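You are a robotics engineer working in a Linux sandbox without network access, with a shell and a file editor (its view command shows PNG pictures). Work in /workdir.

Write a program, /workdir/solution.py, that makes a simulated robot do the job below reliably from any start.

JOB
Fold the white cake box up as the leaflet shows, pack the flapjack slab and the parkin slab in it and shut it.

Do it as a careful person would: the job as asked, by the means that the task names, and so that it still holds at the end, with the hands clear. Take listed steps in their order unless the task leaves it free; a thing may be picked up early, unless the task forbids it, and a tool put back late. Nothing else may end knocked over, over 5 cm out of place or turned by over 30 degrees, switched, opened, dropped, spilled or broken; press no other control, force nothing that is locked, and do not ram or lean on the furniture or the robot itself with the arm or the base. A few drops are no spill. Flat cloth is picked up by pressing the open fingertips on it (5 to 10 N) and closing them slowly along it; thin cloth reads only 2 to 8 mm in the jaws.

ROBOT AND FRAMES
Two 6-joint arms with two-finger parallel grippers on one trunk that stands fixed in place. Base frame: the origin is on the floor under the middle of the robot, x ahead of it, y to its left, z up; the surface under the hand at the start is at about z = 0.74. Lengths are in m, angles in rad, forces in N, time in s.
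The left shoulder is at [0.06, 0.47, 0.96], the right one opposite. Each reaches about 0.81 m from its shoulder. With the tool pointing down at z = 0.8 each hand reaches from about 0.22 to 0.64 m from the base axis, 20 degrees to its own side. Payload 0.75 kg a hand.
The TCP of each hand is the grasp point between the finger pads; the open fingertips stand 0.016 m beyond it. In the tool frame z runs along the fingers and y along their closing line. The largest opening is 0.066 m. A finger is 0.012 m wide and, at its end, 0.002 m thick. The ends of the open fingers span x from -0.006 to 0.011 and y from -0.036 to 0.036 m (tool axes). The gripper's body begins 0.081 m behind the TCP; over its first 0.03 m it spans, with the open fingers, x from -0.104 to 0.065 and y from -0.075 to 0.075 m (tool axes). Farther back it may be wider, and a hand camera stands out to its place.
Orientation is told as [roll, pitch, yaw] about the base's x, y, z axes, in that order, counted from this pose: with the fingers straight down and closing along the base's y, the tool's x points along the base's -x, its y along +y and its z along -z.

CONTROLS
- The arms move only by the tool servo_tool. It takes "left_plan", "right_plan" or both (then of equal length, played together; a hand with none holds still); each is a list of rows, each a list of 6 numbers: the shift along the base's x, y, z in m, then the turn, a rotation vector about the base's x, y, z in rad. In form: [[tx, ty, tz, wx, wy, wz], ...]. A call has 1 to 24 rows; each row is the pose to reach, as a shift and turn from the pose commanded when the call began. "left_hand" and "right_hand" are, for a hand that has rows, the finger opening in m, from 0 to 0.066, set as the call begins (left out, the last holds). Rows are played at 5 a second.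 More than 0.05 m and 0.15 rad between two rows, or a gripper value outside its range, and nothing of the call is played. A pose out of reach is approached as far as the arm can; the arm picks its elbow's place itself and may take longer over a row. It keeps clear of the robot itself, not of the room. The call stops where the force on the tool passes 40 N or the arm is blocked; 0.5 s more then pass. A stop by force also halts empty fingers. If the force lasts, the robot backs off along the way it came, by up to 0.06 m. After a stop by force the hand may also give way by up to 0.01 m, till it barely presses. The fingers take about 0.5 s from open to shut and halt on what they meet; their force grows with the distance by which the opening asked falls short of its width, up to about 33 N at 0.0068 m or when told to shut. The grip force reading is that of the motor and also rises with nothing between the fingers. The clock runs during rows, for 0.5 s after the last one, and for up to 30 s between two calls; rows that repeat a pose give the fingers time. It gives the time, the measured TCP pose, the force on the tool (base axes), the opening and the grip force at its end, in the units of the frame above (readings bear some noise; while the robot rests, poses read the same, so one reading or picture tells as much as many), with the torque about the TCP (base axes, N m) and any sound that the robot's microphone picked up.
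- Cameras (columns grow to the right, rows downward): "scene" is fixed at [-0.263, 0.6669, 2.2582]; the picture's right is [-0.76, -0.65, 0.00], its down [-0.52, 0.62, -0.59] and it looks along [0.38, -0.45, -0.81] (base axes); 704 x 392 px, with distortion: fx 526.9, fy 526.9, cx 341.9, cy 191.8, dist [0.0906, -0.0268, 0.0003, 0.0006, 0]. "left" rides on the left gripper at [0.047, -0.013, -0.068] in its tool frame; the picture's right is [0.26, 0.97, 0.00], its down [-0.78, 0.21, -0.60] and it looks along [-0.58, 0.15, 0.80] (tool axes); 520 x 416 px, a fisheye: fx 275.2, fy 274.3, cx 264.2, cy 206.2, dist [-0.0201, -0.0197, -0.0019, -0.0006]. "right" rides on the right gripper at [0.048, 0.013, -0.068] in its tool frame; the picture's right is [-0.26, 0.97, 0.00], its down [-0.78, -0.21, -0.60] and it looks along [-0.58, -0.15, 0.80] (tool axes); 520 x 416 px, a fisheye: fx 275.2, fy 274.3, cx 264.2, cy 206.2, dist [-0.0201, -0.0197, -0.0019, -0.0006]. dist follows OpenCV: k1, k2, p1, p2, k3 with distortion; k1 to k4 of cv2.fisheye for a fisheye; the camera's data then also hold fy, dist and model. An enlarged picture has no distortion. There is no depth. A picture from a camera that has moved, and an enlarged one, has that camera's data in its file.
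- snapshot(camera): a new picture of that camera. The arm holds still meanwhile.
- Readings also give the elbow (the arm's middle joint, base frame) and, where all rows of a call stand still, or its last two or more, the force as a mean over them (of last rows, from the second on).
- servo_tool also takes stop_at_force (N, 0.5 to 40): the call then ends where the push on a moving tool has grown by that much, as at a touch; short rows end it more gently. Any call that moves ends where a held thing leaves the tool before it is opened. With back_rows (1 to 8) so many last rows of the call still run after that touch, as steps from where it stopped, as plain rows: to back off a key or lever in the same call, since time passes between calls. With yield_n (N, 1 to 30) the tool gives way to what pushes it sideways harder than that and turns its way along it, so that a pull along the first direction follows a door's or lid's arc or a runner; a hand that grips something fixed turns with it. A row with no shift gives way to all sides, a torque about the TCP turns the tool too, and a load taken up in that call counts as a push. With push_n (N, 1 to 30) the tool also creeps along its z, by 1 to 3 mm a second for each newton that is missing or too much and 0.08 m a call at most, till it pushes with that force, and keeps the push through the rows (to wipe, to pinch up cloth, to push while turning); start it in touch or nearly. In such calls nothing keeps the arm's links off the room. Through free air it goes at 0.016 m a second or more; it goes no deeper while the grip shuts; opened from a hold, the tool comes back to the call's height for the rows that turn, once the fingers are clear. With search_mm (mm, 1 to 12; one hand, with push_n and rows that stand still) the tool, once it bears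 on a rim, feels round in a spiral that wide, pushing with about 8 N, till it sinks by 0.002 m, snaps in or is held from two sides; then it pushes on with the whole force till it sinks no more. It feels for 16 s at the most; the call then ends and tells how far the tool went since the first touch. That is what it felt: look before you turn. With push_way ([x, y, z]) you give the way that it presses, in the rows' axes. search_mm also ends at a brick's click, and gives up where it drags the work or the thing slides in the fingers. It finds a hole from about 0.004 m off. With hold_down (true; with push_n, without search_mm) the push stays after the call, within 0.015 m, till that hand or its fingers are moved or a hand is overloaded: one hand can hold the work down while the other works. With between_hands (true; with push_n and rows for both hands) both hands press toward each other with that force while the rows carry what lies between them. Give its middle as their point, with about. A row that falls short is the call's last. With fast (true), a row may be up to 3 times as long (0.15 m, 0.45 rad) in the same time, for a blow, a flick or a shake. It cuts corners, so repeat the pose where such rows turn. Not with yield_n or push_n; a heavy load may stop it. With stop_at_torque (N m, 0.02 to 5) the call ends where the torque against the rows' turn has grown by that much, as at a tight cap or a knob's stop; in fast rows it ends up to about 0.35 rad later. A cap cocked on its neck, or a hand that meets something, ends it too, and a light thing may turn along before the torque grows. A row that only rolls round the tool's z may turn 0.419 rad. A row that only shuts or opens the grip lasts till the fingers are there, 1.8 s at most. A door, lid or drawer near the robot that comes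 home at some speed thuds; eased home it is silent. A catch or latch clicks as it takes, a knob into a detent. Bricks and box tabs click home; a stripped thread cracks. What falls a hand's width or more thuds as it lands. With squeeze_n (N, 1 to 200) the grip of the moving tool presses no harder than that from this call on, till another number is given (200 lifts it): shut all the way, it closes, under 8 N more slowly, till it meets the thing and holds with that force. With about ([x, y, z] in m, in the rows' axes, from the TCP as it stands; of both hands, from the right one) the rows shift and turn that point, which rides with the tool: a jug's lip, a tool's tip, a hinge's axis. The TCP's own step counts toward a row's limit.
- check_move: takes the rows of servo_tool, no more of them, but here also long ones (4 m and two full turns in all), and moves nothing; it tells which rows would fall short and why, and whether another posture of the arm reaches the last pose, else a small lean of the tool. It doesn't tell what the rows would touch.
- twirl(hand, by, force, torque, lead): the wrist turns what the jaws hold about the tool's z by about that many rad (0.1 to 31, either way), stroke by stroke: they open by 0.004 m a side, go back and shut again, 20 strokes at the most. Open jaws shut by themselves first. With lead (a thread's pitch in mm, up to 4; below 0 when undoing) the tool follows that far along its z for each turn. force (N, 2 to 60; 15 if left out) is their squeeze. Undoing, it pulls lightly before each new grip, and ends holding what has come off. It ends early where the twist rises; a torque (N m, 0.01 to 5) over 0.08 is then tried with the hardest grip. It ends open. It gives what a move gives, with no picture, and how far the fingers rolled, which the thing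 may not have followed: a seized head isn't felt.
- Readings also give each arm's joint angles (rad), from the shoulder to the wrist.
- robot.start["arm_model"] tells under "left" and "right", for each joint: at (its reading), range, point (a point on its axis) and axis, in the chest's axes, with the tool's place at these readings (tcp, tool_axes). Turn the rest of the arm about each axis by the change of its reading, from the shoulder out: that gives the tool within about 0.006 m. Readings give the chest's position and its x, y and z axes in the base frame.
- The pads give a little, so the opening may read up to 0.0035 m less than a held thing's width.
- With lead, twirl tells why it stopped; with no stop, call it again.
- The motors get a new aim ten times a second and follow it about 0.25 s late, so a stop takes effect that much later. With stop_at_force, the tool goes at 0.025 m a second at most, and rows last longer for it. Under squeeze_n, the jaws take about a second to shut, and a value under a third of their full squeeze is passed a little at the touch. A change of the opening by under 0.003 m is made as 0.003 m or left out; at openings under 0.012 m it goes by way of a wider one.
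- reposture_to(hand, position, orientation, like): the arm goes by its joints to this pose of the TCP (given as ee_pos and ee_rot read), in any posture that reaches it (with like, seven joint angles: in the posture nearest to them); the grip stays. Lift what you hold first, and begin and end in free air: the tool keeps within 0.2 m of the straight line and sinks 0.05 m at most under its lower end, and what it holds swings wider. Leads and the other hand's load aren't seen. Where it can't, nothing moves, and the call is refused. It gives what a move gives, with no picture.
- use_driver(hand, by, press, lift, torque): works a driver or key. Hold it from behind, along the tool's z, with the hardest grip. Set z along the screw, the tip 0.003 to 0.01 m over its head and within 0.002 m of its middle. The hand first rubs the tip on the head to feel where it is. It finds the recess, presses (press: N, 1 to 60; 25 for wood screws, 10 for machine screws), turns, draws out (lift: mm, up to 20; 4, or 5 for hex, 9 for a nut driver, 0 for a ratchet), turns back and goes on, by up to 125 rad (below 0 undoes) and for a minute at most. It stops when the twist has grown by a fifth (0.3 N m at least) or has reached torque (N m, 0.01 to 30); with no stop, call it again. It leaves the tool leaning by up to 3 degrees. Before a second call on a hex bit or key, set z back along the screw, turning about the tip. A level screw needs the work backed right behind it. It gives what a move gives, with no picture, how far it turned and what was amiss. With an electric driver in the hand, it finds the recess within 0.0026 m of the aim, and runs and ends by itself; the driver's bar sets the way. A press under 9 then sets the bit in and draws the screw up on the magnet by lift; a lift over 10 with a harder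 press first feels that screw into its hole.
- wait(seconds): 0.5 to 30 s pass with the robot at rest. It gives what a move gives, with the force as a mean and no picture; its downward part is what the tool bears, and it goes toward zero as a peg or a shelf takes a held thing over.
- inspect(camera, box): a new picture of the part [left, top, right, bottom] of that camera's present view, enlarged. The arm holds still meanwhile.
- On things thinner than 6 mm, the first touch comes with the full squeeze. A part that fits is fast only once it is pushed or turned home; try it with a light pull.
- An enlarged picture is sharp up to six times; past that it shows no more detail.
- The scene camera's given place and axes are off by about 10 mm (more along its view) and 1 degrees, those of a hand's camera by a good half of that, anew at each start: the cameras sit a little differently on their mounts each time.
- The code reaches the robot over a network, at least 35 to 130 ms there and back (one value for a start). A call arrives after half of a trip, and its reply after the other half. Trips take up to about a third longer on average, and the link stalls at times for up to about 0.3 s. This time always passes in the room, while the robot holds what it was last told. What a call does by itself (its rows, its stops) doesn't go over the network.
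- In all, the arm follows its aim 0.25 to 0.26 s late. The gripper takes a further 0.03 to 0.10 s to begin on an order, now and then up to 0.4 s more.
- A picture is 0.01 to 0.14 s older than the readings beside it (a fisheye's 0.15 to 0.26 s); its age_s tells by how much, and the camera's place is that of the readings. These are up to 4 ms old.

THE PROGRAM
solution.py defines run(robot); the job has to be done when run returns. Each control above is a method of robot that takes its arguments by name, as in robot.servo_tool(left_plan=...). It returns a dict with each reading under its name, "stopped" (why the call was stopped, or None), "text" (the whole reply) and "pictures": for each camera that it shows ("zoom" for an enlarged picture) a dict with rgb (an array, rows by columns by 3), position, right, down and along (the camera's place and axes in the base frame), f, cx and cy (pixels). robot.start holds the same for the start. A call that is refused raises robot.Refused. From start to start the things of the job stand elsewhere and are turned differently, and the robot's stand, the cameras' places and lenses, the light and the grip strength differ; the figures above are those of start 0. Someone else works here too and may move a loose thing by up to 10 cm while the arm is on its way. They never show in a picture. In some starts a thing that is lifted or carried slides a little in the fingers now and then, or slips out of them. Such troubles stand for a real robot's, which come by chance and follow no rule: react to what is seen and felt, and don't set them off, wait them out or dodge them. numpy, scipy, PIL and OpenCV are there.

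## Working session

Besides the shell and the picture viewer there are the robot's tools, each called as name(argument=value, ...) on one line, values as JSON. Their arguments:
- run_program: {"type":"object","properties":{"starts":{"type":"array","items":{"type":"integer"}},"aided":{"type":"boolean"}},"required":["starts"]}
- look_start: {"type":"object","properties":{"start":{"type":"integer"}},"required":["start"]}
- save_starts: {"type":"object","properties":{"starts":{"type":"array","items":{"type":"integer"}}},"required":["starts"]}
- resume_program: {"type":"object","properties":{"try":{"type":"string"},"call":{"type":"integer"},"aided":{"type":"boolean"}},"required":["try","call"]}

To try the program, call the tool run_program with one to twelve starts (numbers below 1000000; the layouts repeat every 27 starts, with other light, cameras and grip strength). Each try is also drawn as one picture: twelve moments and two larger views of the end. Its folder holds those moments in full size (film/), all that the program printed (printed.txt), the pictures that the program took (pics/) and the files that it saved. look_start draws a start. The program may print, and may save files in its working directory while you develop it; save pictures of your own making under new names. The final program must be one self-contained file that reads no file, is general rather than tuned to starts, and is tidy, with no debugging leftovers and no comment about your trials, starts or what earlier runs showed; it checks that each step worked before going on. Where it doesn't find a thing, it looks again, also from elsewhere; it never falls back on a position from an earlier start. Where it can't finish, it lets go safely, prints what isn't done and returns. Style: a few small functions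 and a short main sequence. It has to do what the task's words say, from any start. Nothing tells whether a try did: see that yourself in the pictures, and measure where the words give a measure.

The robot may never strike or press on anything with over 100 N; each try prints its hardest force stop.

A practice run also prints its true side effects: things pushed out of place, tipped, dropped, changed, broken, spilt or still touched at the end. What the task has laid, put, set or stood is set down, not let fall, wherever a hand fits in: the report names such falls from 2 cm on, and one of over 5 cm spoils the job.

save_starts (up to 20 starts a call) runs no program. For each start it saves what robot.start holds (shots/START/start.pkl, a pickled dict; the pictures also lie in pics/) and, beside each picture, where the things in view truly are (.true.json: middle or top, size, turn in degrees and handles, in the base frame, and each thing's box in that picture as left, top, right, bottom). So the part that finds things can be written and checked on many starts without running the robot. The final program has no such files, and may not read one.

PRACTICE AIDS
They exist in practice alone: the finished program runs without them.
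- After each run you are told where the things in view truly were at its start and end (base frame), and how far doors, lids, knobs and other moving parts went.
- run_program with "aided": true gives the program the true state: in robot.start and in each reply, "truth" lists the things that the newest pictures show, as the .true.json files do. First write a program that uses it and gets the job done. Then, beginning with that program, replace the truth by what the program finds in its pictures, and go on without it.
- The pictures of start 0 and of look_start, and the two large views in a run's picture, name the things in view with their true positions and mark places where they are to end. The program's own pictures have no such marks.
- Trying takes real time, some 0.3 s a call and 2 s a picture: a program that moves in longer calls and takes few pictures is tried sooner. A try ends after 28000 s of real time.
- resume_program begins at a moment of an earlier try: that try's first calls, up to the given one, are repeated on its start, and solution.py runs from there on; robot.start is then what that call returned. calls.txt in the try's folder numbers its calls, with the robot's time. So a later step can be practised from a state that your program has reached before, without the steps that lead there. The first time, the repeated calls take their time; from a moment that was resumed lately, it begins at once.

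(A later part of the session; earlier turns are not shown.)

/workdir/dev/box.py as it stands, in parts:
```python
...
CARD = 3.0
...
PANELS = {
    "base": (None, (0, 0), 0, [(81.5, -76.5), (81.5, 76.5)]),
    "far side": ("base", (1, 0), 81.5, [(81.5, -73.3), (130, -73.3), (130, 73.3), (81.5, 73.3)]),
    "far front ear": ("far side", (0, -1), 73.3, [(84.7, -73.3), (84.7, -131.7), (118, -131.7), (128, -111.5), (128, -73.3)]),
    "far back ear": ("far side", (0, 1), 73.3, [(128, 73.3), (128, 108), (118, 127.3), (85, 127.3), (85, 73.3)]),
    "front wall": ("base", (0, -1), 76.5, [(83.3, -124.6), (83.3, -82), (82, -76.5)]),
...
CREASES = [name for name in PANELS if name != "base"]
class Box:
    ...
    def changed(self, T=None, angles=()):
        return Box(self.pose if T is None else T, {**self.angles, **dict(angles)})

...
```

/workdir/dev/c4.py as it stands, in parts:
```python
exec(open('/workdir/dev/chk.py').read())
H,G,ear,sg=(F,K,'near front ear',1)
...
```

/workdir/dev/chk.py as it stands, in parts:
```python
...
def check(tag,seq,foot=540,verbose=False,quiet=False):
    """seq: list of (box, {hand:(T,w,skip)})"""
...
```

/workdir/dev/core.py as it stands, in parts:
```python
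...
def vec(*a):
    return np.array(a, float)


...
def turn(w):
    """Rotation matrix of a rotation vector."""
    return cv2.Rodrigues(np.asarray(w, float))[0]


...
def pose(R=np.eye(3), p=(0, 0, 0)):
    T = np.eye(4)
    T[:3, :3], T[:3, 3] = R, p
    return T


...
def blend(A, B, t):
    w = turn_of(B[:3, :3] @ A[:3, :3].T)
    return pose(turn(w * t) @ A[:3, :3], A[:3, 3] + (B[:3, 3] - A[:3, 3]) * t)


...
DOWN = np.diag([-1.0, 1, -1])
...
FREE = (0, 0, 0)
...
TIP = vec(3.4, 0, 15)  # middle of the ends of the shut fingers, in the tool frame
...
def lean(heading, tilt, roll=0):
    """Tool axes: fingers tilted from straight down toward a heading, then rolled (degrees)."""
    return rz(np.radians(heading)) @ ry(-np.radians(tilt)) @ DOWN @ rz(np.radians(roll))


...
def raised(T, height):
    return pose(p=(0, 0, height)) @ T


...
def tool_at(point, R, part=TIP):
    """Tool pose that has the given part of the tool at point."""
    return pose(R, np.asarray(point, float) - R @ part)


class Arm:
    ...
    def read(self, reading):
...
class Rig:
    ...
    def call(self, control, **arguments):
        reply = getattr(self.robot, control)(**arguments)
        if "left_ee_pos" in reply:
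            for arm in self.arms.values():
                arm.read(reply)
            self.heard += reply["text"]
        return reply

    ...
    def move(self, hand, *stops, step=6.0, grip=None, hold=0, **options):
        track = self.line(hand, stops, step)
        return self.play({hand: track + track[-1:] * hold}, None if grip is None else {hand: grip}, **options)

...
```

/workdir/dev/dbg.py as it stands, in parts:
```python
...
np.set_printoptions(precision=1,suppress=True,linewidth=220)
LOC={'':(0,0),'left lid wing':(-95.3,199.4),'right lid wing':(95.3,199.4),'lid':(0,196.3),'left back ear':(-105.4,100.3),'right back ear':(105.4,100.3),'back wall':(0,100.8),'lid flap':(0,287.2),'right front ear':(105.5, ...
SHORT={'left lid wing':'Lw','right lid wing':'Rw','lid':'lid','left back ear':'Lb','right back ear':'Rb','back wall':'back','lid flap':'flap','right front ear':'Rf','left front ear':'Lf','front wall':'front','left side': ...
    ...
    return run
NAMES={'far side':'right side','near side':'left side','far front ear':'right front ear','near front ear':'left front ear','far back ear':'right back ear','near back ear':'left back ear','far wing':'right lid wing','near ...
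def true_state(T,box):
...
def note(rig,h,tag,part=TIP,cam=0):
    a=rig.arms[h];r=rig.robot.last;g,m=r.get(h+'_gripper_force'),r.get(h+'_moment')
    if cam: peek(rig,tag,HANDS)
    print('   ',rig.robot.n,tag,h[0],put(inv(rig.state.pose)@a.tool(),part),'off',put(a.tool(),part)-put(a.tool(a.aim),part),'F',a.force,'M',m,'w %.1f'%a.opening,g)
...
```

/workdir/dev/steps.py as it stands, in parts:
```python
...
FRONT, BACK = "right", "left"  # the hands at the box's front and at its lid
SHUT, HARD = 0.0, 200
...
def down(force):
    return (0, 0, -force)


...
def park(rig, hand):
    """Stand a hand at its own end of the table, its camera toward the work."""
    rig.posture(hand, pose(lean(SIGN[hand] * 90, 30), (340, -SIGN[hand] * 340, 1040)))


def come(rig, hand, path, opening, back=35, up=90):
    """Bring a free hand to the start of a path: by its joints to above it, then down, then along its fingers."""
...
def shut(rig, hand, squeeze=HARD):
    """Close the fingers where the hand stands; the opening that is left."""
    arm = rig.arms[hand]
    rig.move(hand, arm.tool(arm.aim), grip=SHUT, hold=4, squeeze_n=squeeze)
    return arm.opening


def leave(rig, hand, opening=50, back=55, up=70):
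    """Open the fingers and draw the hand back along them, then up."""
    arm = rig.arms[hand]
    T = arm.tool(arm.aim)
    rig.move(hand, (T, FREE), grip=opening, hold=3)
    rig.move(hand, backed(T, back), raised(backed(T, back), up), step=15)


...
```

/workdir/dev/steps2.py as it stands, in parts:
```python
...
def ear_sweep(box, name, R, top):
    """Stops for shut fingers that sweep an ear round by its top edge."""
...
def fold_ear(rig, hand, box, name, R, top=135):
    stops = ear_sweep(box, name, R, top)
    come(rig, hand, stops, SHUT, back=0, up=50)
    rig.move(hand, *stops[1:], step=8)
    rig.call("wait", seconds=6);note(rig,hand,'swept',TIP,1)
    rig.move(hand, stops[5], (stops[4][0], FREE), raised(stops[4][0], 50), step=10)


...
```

View /tmp/m.png

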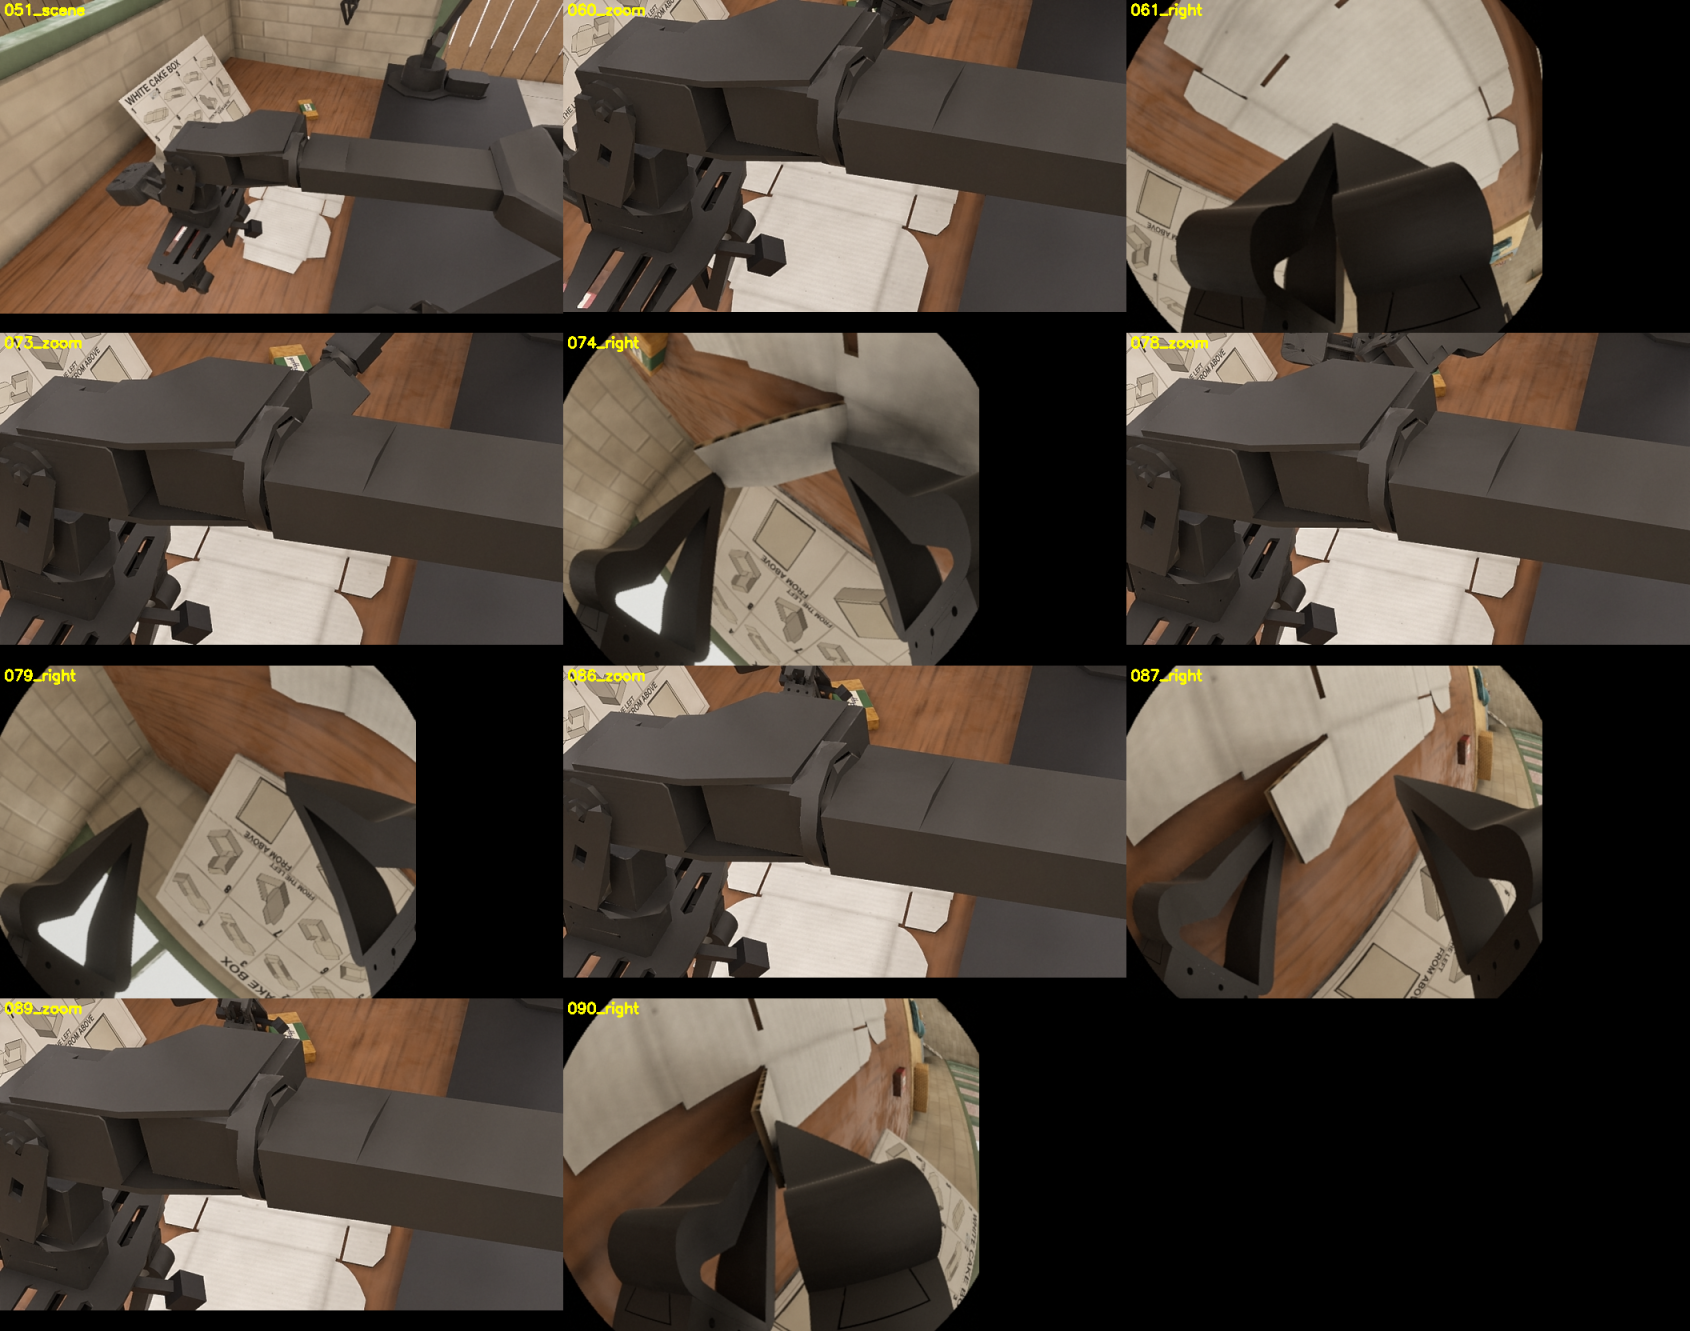

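```bash
cd /workdir/dev; cat > steps3.py <<'E'


def press(rig, hand, box, x, y, R, force):
    """Hold the card down with the shut fingertips."""
    T = box.pose @ tool_at((x, y, CARD), R, min(TIP_CORNERS, key=lambda c: (R @ c)[2]))
    come(rig, hand, [raised(T, 8)], SHUT, back=0, up=70)
    rig.move(hand, T, (T, down(force)), step=4)


TIP_CORNERS = [vec(x, y, 15) for x in (-1.5, 8.3) for y in (-1.8, 1.8)]


def turning_up(box, name, along, length, slant, roll, top, force):
    """Stops for a fingertip that catches a flat panel's edge, lifts it and pushes it over to the angle top."""
    _, way, place, _ = PANELS[name]
    out = vec(*way, 0)
    side = np.cross((0, 0, 1), out)
    R = turn(side * np.radians(10)) @ turn(out * np.radians(slant)) @ lean(np.degrees(np.arctan2(out[1], out[0])), 0, roll)
    finger = min([vec(x, y, 15) for x in (-1.5, 8.3) for y in (-25, 25)], key=lambda c: (R @ c)[2])

    def stop(reach, height, inward, downward):
        T = box.pose @ tool_at(out * (place + reach) + np.abs(side) * along + (0, 0, height), R, finger)
        return T, box.pose[:3, :3] @ -(out * inward + (0, 0, downward))

    stops = [stop(length + 9, 7, 0, 0), stop(length + 9, 0, 0, 3), stop(length, 0, 2, 3), stop(length, 0, force, 1)]
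    stops += [stop(length * np.cos(a), length * np.sin(a), force, -force * np.sin(2 * a) / 4) for a in np.radians([15, 30, 45])]
    for a in np.radians(np.linspace(90, top, 5)):
        push = force * a / 1.9
        stops.append(stop(0.7 * length * np.cos(a) + 1.5 * np.sin(a), 1.5 + 0.7 * length * np.sin(a) - 1.5 * np.cos(a), push * np.sin(a), -push * np.cos(a)))
    return stops


def turn_up(rig, hand, stops):
    come(rig, hand, stops, 50, back=0, up=60)
    rig.move(hand, *stops[1:4], step=3);note(rig,hand,'edge',TIP,1)
    rig.move(hand, *stops[4:6], step=4);note(rig,hand,'30',TIP,1)
    rig.move(hand, *stops[6:8], step=5);note(rig,hand,'90',TIP,1)
    rig.move(hand, *stops[8:], step=5)
    rig.call("wait", seconds=8);note(rig,hand,'top',TIP,1)
    back = blend(stops[6][0], stops[7][0], 0.4)
    rig.move(hand, (stops[9][0], stops[9][1] / 3), (stops[7][0], FREE), back, raised(back, 70), step=8)


def front_grip(box):
    return box.pose @ tool_at((0, -73.2, 22), DOWN)


def seat_tabs(rig, box):
    T = box.pose @ tool_at((0, -72, 51), lean(90, 0))
    come(rig, FRONT, [raised(T, 10)], SHUT, back=0, up=50)
    rig.move(FRONT, T, (T, down(20)), step=4, hold=3);note(rig,FRONT,'seat',TIP,1)
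    rig.move(FRONT, (T, FREE), raised(T, 50), step=10)


def fold_back_ears(rig, box):
    goal = at(350, -90, 0, box.angles)
    come(rig, FRONT, [front_grip(box), front_grip(goal)], 40, back=40, up=30)
    shut(rig, FRONT)
    rig.move(FRONT, front_grip(goal), (front_grip(goal), down(12)), step=12)
    for name, heading in (("far back ear", -70), ("near back ear", -110)):
        fold_ear(rig, BACK, goal, name, lean(heading, 30))
    leave(rig, FRONT, 40, 45, 30)
    park(rig, BACK)
    park(rig, FRONT)
E
cat > c5.py <<'E'
exec(open('/workdir/dev/chk.py').read())
_at=at
for f in ('steps','steps2','steps3'): exec(open(f+'.py').read())
at=_at
A={k:90 for k in CREASES if 'side' in k or 'front' in k or k in('wall top','inner wall')}
b=at(350,-90,0,A)
for n,hd in (("far back ear",-70), ("near back ear",-110)):
    check(n,[(b,{F:(front_grip(b),10,ALL),K:(T,0,[n])}) for T,p in ear_sweep(b,n,lean(hd,30),135)],verbose=True)
b=b.changed(angles={'far back ear':78,'near back ear':78})
for name,sl,al,L,px,py in (('far wing',-25,225,40.7,-20,150),('near wing',25,225,40.7,20,150),('flap',0,0,38.8,0,150)):
  for roll in (90,-90):
    S=turning_up(b,name,al,L,sl,roll,155,9)
    check(f'{name} {roll}',[(b,{F:(b.pose@tool_at((px,py,3),lean(90,22)),0,['lid']),K:(T,50,[name,'lid'])}) for T,p in S],verbose=True)
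print(S[1][0][:3,2],turning_up(b,'far wing',225,40.7,-25,90,155,9)[1][0][:3,2]*100)
E
python3 c5.py
```

```text
far back ear hands=49@7
    left [ 46.  47.  75.  23.  32. -41.] [ 53.  46.  76.  17.  30. -30.]
    right [ 46.  32. 102.   0.  46.  46.] [ 46.  32. 102.   0.  46.  46.]
near back ear Lplate=31@0 hands=52@7
    left [ 59.  34. 101.  45.  34. -87.] [ 56.  43.  84.  38.  41. -80.]
    right [ 46.  32. 102.   0.  46.  46.] [ 46.  32. 102.   0.  46.  46.]
far wing 90 Lleaf=37@1 hands=24@11
    left [ 31.  46.  82.  34.  53. -78.] [ 36.  36. 100.  39.  44. -81.]
    right [ 59.  51.  70.  17.  41. -42.] [ 59.  51.  70.  17.  41. -42.]
far wing -90 Lleaf=36@1 hands=31@7
    left [ 30.  45.  83.  34.  53. 101.] [ 35.  35. 101.  39.  43.  98.]
    right [ 59.  51.  70.  17.  41. -42.] [ 59.  51.  70.  17.  41. -42.]
near wing 90 Rreach=41@0 Rroom=14@0j2 Lj5=6@0 Lplate=0@0 hands=23@11
    left [ 58.  22. 134. 110.   6.  36.] [ 47.  25. 124.  58.  12.  80.]
    right [ 56.  56.  61.  17.  46. -45.] [ 56.  56.  61.  17.  46. -45.]
near wing -90 Rreach=41@0 Rroom=14@0j2 Lj5=5@0 Lplate=0@0 hands=24@11
    left [ 59.  22. 133. -80.  -5.  48.] [  48.   25.  123. -127.  -12.   85.]
    right [ 56.  56.  61.  17.  46. -45.] [ 56.  56.  61.  17.  46. -45.]
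flap 90 hands=1@11
    left [ 39.  27. 116.  15.  32.  27.] [ 46.  32. 104.  11.  38.  38.]
    right [ 57.  53.  66.  17.  43. -43.] [ 57.  53.  66.  17.  43. -43.]
flap -90 hands=1@11
    left [  38.   27.  115.   15.   32. -154.] [  46.   32.  103.   11.   38. -142.]
    right [ 57.  53.  66.  17.  43. -43.] [ 57.  53.  66.  17.  43. -43.]
[ 0. -0. -1.] [-16. -42. -89.]
```

```bash
cd /workdir/dev; ls -la; wc -l *.py; cat core.py
```

```text
total 1988
drwxr-xr-x 2 agent agent   4096 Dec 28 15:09 .
drwxr-xr-x 7 agent agent   4096 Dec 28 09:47 ..
-rw-r--r-- 1 agent agent 843183 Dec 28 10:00 005_start12.pkl
-rw-r--r-- 1 agent agent 891440 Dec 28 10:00 005_start22.pkl
-rw-r--r-- 1 agent agent    688 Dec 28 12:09 an1.py
-rw-r--r-- 1 agent agent    824 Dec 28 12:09 an2.py
-rw-r--r-- 1 agent agent   2198 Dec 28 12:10 an3.py
-rw-r--r-- 1 agent agent   1730 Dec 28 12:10 an4.py
-rw-r--r-- 1 agent agent    685 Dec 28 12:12 an5.py
-rw-r--r-- 1 agent agent   5549 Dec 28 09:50 base.py
-rw-r--r-- 1 agent agent   2726 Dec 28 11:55 box.py
-rw-r--r-- 1 agent agent   1389 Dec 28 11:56 c1.py
-rw-r--r-- 1 agent agent   1584 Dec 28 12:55 c2.py
-rw-r--r-- 1 agent agent    530 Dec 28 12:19 c3.py
-rw-r--r-- 1 agent agent   1496 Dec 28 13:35 c4.py
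-rw-r--r-- 1 agent agent    868 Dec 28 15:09 c5.py
-rw-r--r-- 1 agent agent    619 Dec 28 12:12 cal11.py
-rw-r--r-- 1 agent agent   4613 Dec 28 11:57 chk.py
-rw-r--r-- 1 agent agent  15722 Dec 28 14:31 core.py
-rw-r--r-- 1 agent agent   6349 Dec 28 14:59 dbg.py
-rw-r--r-- 1 agent agent    844 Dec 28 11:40 dev1.py
-rw-r--r-- 1 agent agent   1552 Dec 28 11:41 dev2.py
-rw-r--r-- 1 agent agent    659 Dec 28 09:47 e1.py
-rw-r--r-- 1 agent agent   1219 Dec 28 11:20 e10.py
-rw-r--r-- 1 agent agent    639 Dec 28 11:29 e11.py
-rw-r--r-- 1 agent agent   1890 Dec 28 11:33 e12.py
-rw-r--r-- 1 agent agent   1044 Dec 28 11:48 e13.py
-rw-r--r-- 1 agent agent   3801 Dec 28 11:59 e14.py
-rw-r--r-- 1 agent agent    677 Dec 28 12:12 e15.py
-rw-r--r-- 1 agent agent    328 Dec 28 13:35 e16.py
-rw-r--r-- 1 agent agent   1151 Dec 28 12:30 e17.py
-rw-r--r-- 1 agent agent    700 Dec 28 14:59 e18.py
-rw-r--r-- 1 agent agent   1885 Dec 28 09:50 e2.py
-rw-r--r-- 1 agent agent    466 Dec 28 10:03 e3.py
-rw-r--r-- 1 agent agent   1004 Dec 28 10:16 e4.py
-rw-r--r-- 1 agent agent    678 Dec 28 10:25 e5.py
-rw-r--r-- 1 agent agent   1109 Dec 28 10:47 e6.py
-rw-r--r-- 1 agent agent   1103 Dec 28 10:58 e7.py
-rw-r--r-- 1 agent agent    966 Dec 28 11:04 e8.py
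-rw-r--r-- 1 agent agent   1045 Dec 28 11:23 e9.py
-rw-r--r-- 1 agent agent   3294 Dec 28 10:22 fing.py
-rw-r--r-- 1 agent agent   3881 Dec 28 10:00 fit0.py
-rw-r--r-- 1 agent agent   3431 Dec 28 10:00 fit1.py
-rw-r--r-- 1 agent agent   2074 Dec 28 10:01 fit2.py
-rw-r--r-- 1 agent agent   1958 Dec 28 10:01 fit3.py
-rw-r--r-- 1 agent agent   3600 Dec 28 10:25 flat.py
-rw-r--r-- 1 agent agent   1353 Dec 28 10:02 fr.py
-rw-r--r-- 1 agent agent    582 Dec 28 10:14 fr2.py
-rw-r--r-- 1 agent agent    860 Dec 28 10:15 fr3.py
-rw-r--r-- 1 agent agent   1468 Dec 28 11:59 g1.py
-rwxr-xr-x 1 agent agent     80 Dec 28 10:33 last.sh
-rw-r--r-- 1 agent agent    664 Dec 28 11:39 lg.py
-rw-r--r-- 1 agent agent   1813 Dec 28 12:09 lib.py
-rwxr-xr-x 1 agent agent    582 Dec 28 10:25 mk.py
-rwxr-xr-x 1 agent agent     55 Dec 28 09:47 mk.sh
-rw-r--r-- 1 agent agent    996 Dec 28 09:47 mont.py
-rw-r--r-- 1 agent agent    620 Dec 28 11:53 ortho.py
-rw-r--r-- 1 agent agent   1211 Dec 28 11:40 ov.py
-rw-r--r-- 1 agent agent   1069 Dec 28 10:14 plot.py
-rw-r--r-- 1 agent agent   2217 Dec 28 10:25 see.py
-rw-r--r-- 1 agent agent   1419 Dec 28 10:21 shape.py
-rw-r--r-- 1 agent agent    791 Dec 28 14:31 slab.py
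-rw-r--r-- 1 agent agent   6043 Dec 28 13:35 steps.py
-rw-r--r-- 1 agent agent   3088 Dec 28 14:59 steps2.py
-rw-r--r-- 1 agent agent   2933 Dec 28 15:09 steps3.py
-rw-r--r-- 1 agent agent   1484 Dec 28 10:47 stiff.py
-rw-r--r-- 1 agent agent   4992 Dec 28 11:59 track.py
     9 an1.py
    11 an2.py
    27 an3.py
    24 an4.py
    12 an5.py
    98 base.py
    50 box.py
    20 c1.py
    20 c2.py
     8 c3.py
    22 c4.py
    14 c5.py
     2 cal11.py
    73 chk.py
   391 core.py
    85 dbg.py
    13 dev1.py
    18 dev2.py
    15 e1.py
    20 e10.py
    13 e11.py
    32 e12.py
    16 e13.py
    15 e14.py
    10 e15.py
     7 e16.py
    16 e17.py
    11 e18.py
    36 e2.py
    13 e3.py
    16 e4.py
    13 e5.py
    18 e6.py
    18 e7.py
    19 e8.py
    19 e9.py
    51 fing.py
    50 fit0.py
    49 fit1.py
    35 fit2.py
    31 fit3.py
    56 flat.py
    20 fr.py
    11 fr2.py
    14 fr3.py
    30 g1.py
     9 lg.py
    28 lib.py
    12 mk.py
    15 mont.py
    11 ortho.py
    19 ov.py
    16 plot.py
    43 see.py
    17 shape.py
    18 slab.py
   132 steps.py
    60 steps2.py
    64 steps3.py
    31 stiff.py
   100 track.py
  2126 total
import cv2
import numpy as np
from scipy.ndimage import map_coordinates
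from scipy.optimize import least_squares
from scipy.spatial.transform import Rotation

# Lengths are in mm throughout; they become metres only where the robot is called.
TABLE = 740.0
HANDS = ("left", "right")


class Failed(Exception):
    """A step could not be done."""


# ---------------------------------------------------------------- geometry

def vec(*a):
    return np.array(a, float)


def unit(v):
    return v / np.maximum(np.linalg.norm(v, axis=-1, keepdims=True), 1e-9)


def turn(w):
    """Rotation matrix of a rotation vector."""
    return cv2.Rodrigues(np.asarray(w, float))[0]


def turn_of(R):
    return Rotation.from_matrix(R).as_rotvec()


def rx(a):
    return turn((a, 0, 0))


def ry(a):
    return turn((0, a, 0))


def rz(a):
    return turn((0, 0, a))


def pose(R=np.eye(3), p=(0, 0, 0)):
    T = np.eye(4)
    T[:3, :3], T[:3, 3] = R, p
    return T


def nudge(x):
    """Small pose from a shift and a rotation vector."""
    return pose(turn(x[3:6]), x[:3])


def inv(T):
    return pose(T[:3, :3].T, -T[:3, :3].T @ T[:3, 3])


def put(T, points):
    return np.asarray(points, float) @ T[:3, :3].T + T[:3, 3]


def blend(A, B, t):
    w = turn_of(B[:3, :3] @ A[:3, :3].T)
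    return pose(turn(w * t) @ A[:3, :3], A[:3, 3] + (B[:3, 3] - A[:3, 3]) * t)


def gap(A, B):
    """Distance and angle between two poses."""
    return np.linalg.norm(A[:3, 3] - B[:3, 3]), np.linalg.norm(turn_of(A[:3, :3] @ B[:3, :3].T))


def on_table(x, y, yaw):
    return pose(rz(yaw), (x, y, TABLE))


# ---------------------------------------------------------------- the arms

SIGN = {"left": -1, "right": 1}
SHOULDER = {"left": vec(60, 470, 960), "right": vec(60, -470, 960)}
UPPER_ARM, FOREARM, HAND = vec(59.55, 0, 300), 300.0, 199.7
JOINT_RANGE = np.array([[-3.05, 3.05], [-1.81, 1.22], [0.3, 3.1], [-3.05, 3.05], [-1.83, 2.19], [-3.05, 3.05]])
FLANGE = np.array([[0, 0, 1.0], [0, 1, 0], [-1, 0, 0]])
DOWN = np.diag([-1.0, 1, -1])
FRICTION = vec(0.003, 0.001, 0.001, 0.0025, 0.002, 0.004)  # how far an unloaded joint trails its aim, rad
LOAD_FRICTION = vec(0, 0.0014, 0.0019, 0, 0, 0)  # how much further for each N m that it bears
LOAD_SAG = vec(0, 0.0026, 0.0027, 0, 0, 0)  # how far it sags for each N m
STIFFNESS = vec(160, 265, 280, 40, 85, 20) * 1000  # N mm per rad
MOUNT = {"left": pose(turn((-0.5436, -0.4185, 1.264)), (47.5, -12.6, -67.6)),
         "right": pose(turn((-0.4483, -0.5823, 1.759)), (47.6, 12.7, -68.6))}
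OPEN = 66.0
FREE = (0, 0, 0)
REST = vec(0.9, 0.5, 1.2, 0, 0.6, 0)
TIP = vec(3.4, 0, 15)  # middle of the ends of the shut fingers, in the tool frame


def forward(hand, q):
    s = SIGN[hand]
    upper = rz(s * q[0]) @ ry(q[1])
    fore = upper @ ry(q[2] - np.pi / 2)
    R = fore @ rx(s * q[3]) @ ry(q[4]) @ rx(s * q[5])
    return pose(R @ FLANGE, SHOULDER[hand] + upper @ UPPER_ARM + FOREARM * fore[:, 0] + HAND * R[:, 0])


def inverse(hand, T, near=None):
    """Joint angles for a tool pose, with the wrist posture nearest to near; None if it is too far away."""
    s, length = SIGN[hand], np.linalg.norm(UPPER_ARM)
    w = T[:3, 3] - HAND * T[:3, 2] - SHOULDER[hand]
    heading, r, d = np.arctan2(w[1], w[0]), np.hypot(w[0], w[1]), np.linalg.norm(w)
    c = (length ** 2 + d * d - FOREARM ** 2) / (2 * length * d)
    if c >= 1:
        return None
    rise = np.arctan2(w[2], r) + np.arccos(c)
    shoulder = np.arctan2(UPPER_ARM[2], UPPER_ARM[0]) - rise
    pitch = -np.arctan2(w[2] - length * np.sin(rise), r - length * np.cos(rise))
    M = (rz(heading) @ ry(pitch)).T @ T[:3, :3] @ FLANGE.T
    q = vec(s * heading, shoulder, pitch - shoulder + np.pi / 2, s * np.arctan2(M[1, 0], -M[2, 0]),
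            np.arccos(np.clip(M[0, 0], -1, 1)), s * np.arctan2(M[0, 1], M[0, 2]))
    if near is None:
        return q
    return min([near + wrapped(o - near) for o in (q, flipped(q))], key=lambda o: np.abs(o - near).sum())


def wrapped(a):
    return (a + np.pi) % (2 * np.pi) - np.pi


def flipped(q):
    """The wrist's other posture for the same tool pose."""
    return wrapped(q * (1, 1, 1, 1, -1, 1) + (0, 0, 0, np.pi, 0, np.pi))


def weight_load(q):
    """Moments of the arm's own weight about its joints, N m."""
    pitch = q[1] + q[2] - np.pi / 2
    hand = np.cos(pitch) * np.cos(q[4]) - np.sin(pitch) * np.sin(q[4]) * np.cos(q[3])
    elbow = 3.7 * np.cos(pitch) + 0.62 * hand
    return vec(0, elbow + 0.0212 * (ry(q[1]) @ UPPER_ARM)[0], elbow, 0, 0, 0)


def joint_room(q):
    return -1 if q is None else min((q - JOINT_RANGE[:, 0]).min(), (JOINT_RANGE[:, 1] - q).min())


def lean(heading, tilt, roll=0):
    """Tool axes: fingers tilted from straight down toward a heading, then rolled (degrees)."""
    return rz(np.radians(heading)) @ ry(-np.radians(tilt)) @ DOWN @ rz(np.radians(roll))


def spin(T, point, axis, degrees):
    """The pose T turned about an axis through point."""
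    return pose(p=point) @ pose(turn(unit(vec(*axis)) * np.radians(degrees))) @ pose(p=-vec(*point)) @ T


def raised(T, height):
    return pose(p=(0, 0, height)) @ T


def backed(T, distance):
    """The tool pose drawn back along its fingers."""
    return T @ pose(p=(0, 0, -distance))


def tool_at(point, R, part=TIP):
    """Tool pose that has the given part of the tool at point."""
    return pose(R, np.asarray(point, float) - R @ part)


class Arm:
    """One arm: its calibration, its last command and the state of its joints' friction."""

    def __init__(self, hand, reading):
        self.hand = hand
        self.error = np.zeros(12)  # shift and turn of the shoulder, then the joints' offsets
        self.mount = MOUNT[hand]
        self.q = np.delete(reading[hand + "_joint angles"], 2)
        self.read(reading)
        self.restart()

    def read(self, reading):
        R = Rotation.from_euler("xyz", reading[self.hand + "_ee_rot"]).as_matrix() @ DOWN
        self.reading = pose(R, np.array(reading[self.hand + "_ee_pos"]) * 1000)
        joints = np.delete(reading[self.hand + "_joint angles"], 2)
        q = inverse(self.hand, self.reading, joints)
        self.q = joints if q is None else q
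        self.force = np.array(reading[self.hand + "_ft_force"])
        self.opening = reading[self.hand + "_opening"] * 1000

    def restart(self):
        self.command, self.aim = self.reading, self.q
        self.slack, self.sag, self.push = np.zeros(6), np.zeros(6), np.zeros(3)

    def footing(self, error):
        S = pose(p=SHOULDER[self.hand])
        return S @ nudge(error[:6]) @ inv(S)

    def tool(self, q=None, error=None):
        """True tool pose at these joint readings."""
        error = self.error if error is None else error
        return self.footing(error) @ forward(self.hand, (self.q if q is None else q) + error[6:])

    def joints(self, T, near=None):
        """Joint readings at which the tool is truly at T."""
        q = inverse(self.hand, inv(self.footing(self.error)) @ T, None if near is None else near + self.error[6:])
        return None if q is None else q - self.error[6:]

    def row(self, state, origin):
        """The servo row for a state (joint angles, push), leading the joints by their friction."""
        q, self.push = state[:6], state[6:]
        self.slack = np.clip(self.slack + (q - self.aim) / 0.002, -1, 1)
        return self.rest_row(q, origin)

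    def rest_row(self, q, origin):
        self.aim = q
        load = weight_load(q)
        lead = (FRICTION + LOAD_FRICTION * np.abs(load)) * self.slack - LOAD_SAG * load - self.sag
        self.command = forward(self.hand, q + lead + self.strain(q))
        return [*((self.command[:3, 3] - origin[:3, 3]) / 1000), *turn_of(self.command[:3, :3] @ origin[:3, :3].T)]

    def strain(self, q):
        """How far the joints must be led for the fingertips to press with the force self.push."""
        if not self.push.any():
            return 0
        tip = put(forward(self.hand, q), TIP)
        return vec(*[(put(forward(self.hand, q + d), TIP) - tip) @ self.push for d in np.eye(6) * 1e-4]) * 1e4 / STIFFNESS

    def learn_sag(self):
        """In free air: take what the joints fell short by as their sag."""
        self.sag = self.sag + self.q - self.aim
        self.aim = self.q


class Rig:
    """The robot, moved in true (calibrated) poses."""

    def __init__(self, robot):
        self.robot = robot
        self.arms = {h: Arm(h, robot.start) for h in HANDS}
        self.scene_error = np.eye(4)
        self.heard = ""

    def call(self, control, **arguments):
        reply = getattr(self.robot, control)(**arguments)
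        if "left_ee_pos" in reply:
            for arm in self.arms.values():
                arm.read(reply)
            self.heard += reply["text"]
        return reply

    def play(self, tracks, grips=None, rest=False, **options):
        """Run joint tracks (hand: list of joint angles) together; rest takes the lead off at the end."""
        count = max(map(len, tracks.values()))
        steps = list(range(count)) + [None] * rest
        for first in range(0, len(steps), 24):
            arguments = dict(options)
            for hand, track in tracks.items():
                arm, rows = self.arms[hand], []
                origin = arm.command
                for k in steps[first:first + 24]:
                    if k is None:
                        arm.slack = np.zeros(6)
                        rows.append(arm.rest_row(arm.aim, origin))
                    else:
                        rows.append(arm.row(track[min(k, len(track) - 1)], origin))
                arguments[hand + "_plan"] = rows
                if grips and hand in grips:
                    arguments[hand + "_hand"] = grips[hand] / 1000
            reply = self.call("servo_tool", **arguments)
            if reply["stopped"] or "out of reach" in reply["text"]:
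                for hand in tracks:
                    self.arms[hand].restart()
                return False
        return True

    def line(self, hand, stops, step):
        """Track along which the fingertips go straight from stop to stop; a stop is a pose or (pose, push)."""
        arm, P = self.arms[hand], pose(p=TIP)
        q, force, track = arm.aim, arm.push, []
        A = arm.tool(q) @ P
        for stop in stops:
            T, push = stop if isinstance(stop, tuple) else (stop, force)
            B, change = T @ P, vec(*push) - force
            distance, angle = gap(A, B)
            count = int(np.ceil(max(distance / step, angle / min(0.1, step / 60), np.linalg.norm(change) / 7, 0.5)))
            for t in (np.arange(count) + 1) / count:
                q = arm.joints(blend(A, B, t) @ inv(P), q)
                if joint_room(q) < 0:
                    raise Failed(f"the {hand} arm cannot reach its work")
                track.append(np.r_[q, force + change * t])
            A, force = B, force + change
        return track

    def swing(self, hand, T):
        """Track that goes straight in the joints' angles."""
        arm = self.arms[hand]
        q = arm.joints(T)
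        if joint_room(q) < 0:
            raise Failed(f"the {hand} arm cannot reach its work")
        path = [arm.tool(arm.aim + (q - arm.aim) * t) for t in np.linspace(0, 1, 13)]
        need = max(max(d / 33, a / 0.11) for d, a in map(gap, path, path[1:]))
        count = int(np.ceil(max(12 * need, np.abs(q - arm.aim).max() / 0.2, 1)))
        return [np.r_[arm.aim + (q - arm.aim) * (k + 1) / count, 0, 0, 0] for k in range(count)]

    def posture(self, hand, T, near=REST):
        """Go by the joints, through free air, to the posture for T that is nearest to near."""
        arm = self.arms[hand]
        q = arm.joints(T, near)
        if joint_room(q) < 0:
            raise Failed(f"the {hand} arm cannot reach its work")
        goal = forward(hand, q - LOAD_SAG * weight_load(q))
        self.call("reposture_to", hand=hand, position=list(goal[:3, 3] / 1000), like=list(np.insert(q, 2, 0)),
                  orientation=list(Rotation.from_matrix(goal[:3, :3] @ DOWN).as_euler("xyz")))
        arm.restart()
        arm.command, arm.aim = goal, q

    def move(self, hand, *stops, step=6.0, grip=None, hold=0, **options):
        track = self.line(hand, stops, step)
        return self.play({hand: track + track[-1:] * hold}, None if grip is None else {hand: grip}, **options)

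    def settle(self, hand, T, within=1.0):
        """In free air: correct until the fingertips are at their goal."""
        arm = self.arms[hand]
        for _ in range(4):
            off = np.linalg.norm(put(arm.tool(), TIP) - put(T, TIP))
            if np.linalg.norm(arm.force) > 13:
                raise Failed(f"the {hand} hand has met something on its way")
            arm.learn_sag()
            if off < within:
                return
            self.move(hand, T, step=10, hold=2, rest=True)

    def reach(self, hand, *poses, step=25.0, grip=None, within=1.2):
        """Go through free air and end exactly at the last pose."""
        self.move(hand, *[(T, FREE) for T in poses], step=step, grip=grip, hold=2, rest=True)
        self.settle(hand, poses[-1], within)

    def picture(self, camera, box=None):
        reply = self.call("snapshot", camera=camera) if box is None else self.call("inspect", camera=camera, box=box)
        view = View(reply["pictures"][camera if box is None else "zoom"])
        if camera == "scene":
            view.pose = view.given @ self.scene_error
        else:
            arm = self.arms[camera]
            view.q = inverse(camera, view.given @ inv(MOUNT[camera]), arm.q)
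            view.pose = arm.tool(view.q) @ arm.mount
        return view


# ---------------------------------------------------------------- cameras

class View:
    """A picture with its camera's lens and pose."""

    def __init__(self, data):
        self.rgb = np.asarray(data["rgb"])
        self.given = pose(np.array([data["right"], data["down"], data["along"]]).T, np.array(data["position"]) * 1000)
        self.pose = self.given
        self.focal, self.centre = vec(data["f"], data.get("fy", data["f"])), vec(data["cx"], data["cy"])
        self.model, self.dist = data.get("model"), data.get("dist")
        self.smooth = cv2.GaussianBlur(self.rgb.astype(np.float32), (0, 0), 0.7)

    def project(self, points, camera=None):
        Q = put(inv(self.pose if camera is None else camera), points)
        if self.model == "fisheye":
            r = np.hypot(Q[..., 0], Q[..., 1])
            a = np.minimum(np.arctan2(r, Q[..., 2]), 1.35)
            bent = a * np.polyval([*self.dist[::-1], 1], a * a)
            xy = Q[..., :2] * (bent / np.maximum(r, 1e-9))[..., None]
        else:
            xy = Q[..., :2] / np.maximum(Q[..., 2:], 1)
            if self.model == "radial":
                k1, k2, p1, p2, k3 = self.dist
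                x, y = np.clip(xy[..., 0], -1.4, 1.4), np.clip(xy[..., 1], -1.0, 1.0)
                r2 = x * x + y * y
                s = 1 + r2 * (k1 + r2 * (k2 + r2 * k3))
                xy = np.stack([x * s + 2 * p1 * x * y + p2 * (r2 + 2 * x * x), y * s + p1 * (r2 + 2 * y * y) + 2 * p2 * x * y], -1)
        return xy * self.focal + self.centre

    def colours(self, pixels):
        """Colours at these pixels; NaN outside the picture."""
        at = [pixels[..., 1], pixels[..., 0]]
        return np.stack([map_coordinates(self.smooth[..., k], at, order=1, cval=np.nan) for k in range(3)], -1)

    def across(self, points, tangents, camera=None):
        """Pixels of points on edges, and the edges' normals in the picture."""
        u = self.project(points, camera)
        t = unit(self.project(points + tangents, camera) - u)
        return u, np.c_[-t[:, 1], t[:, 0]]
```

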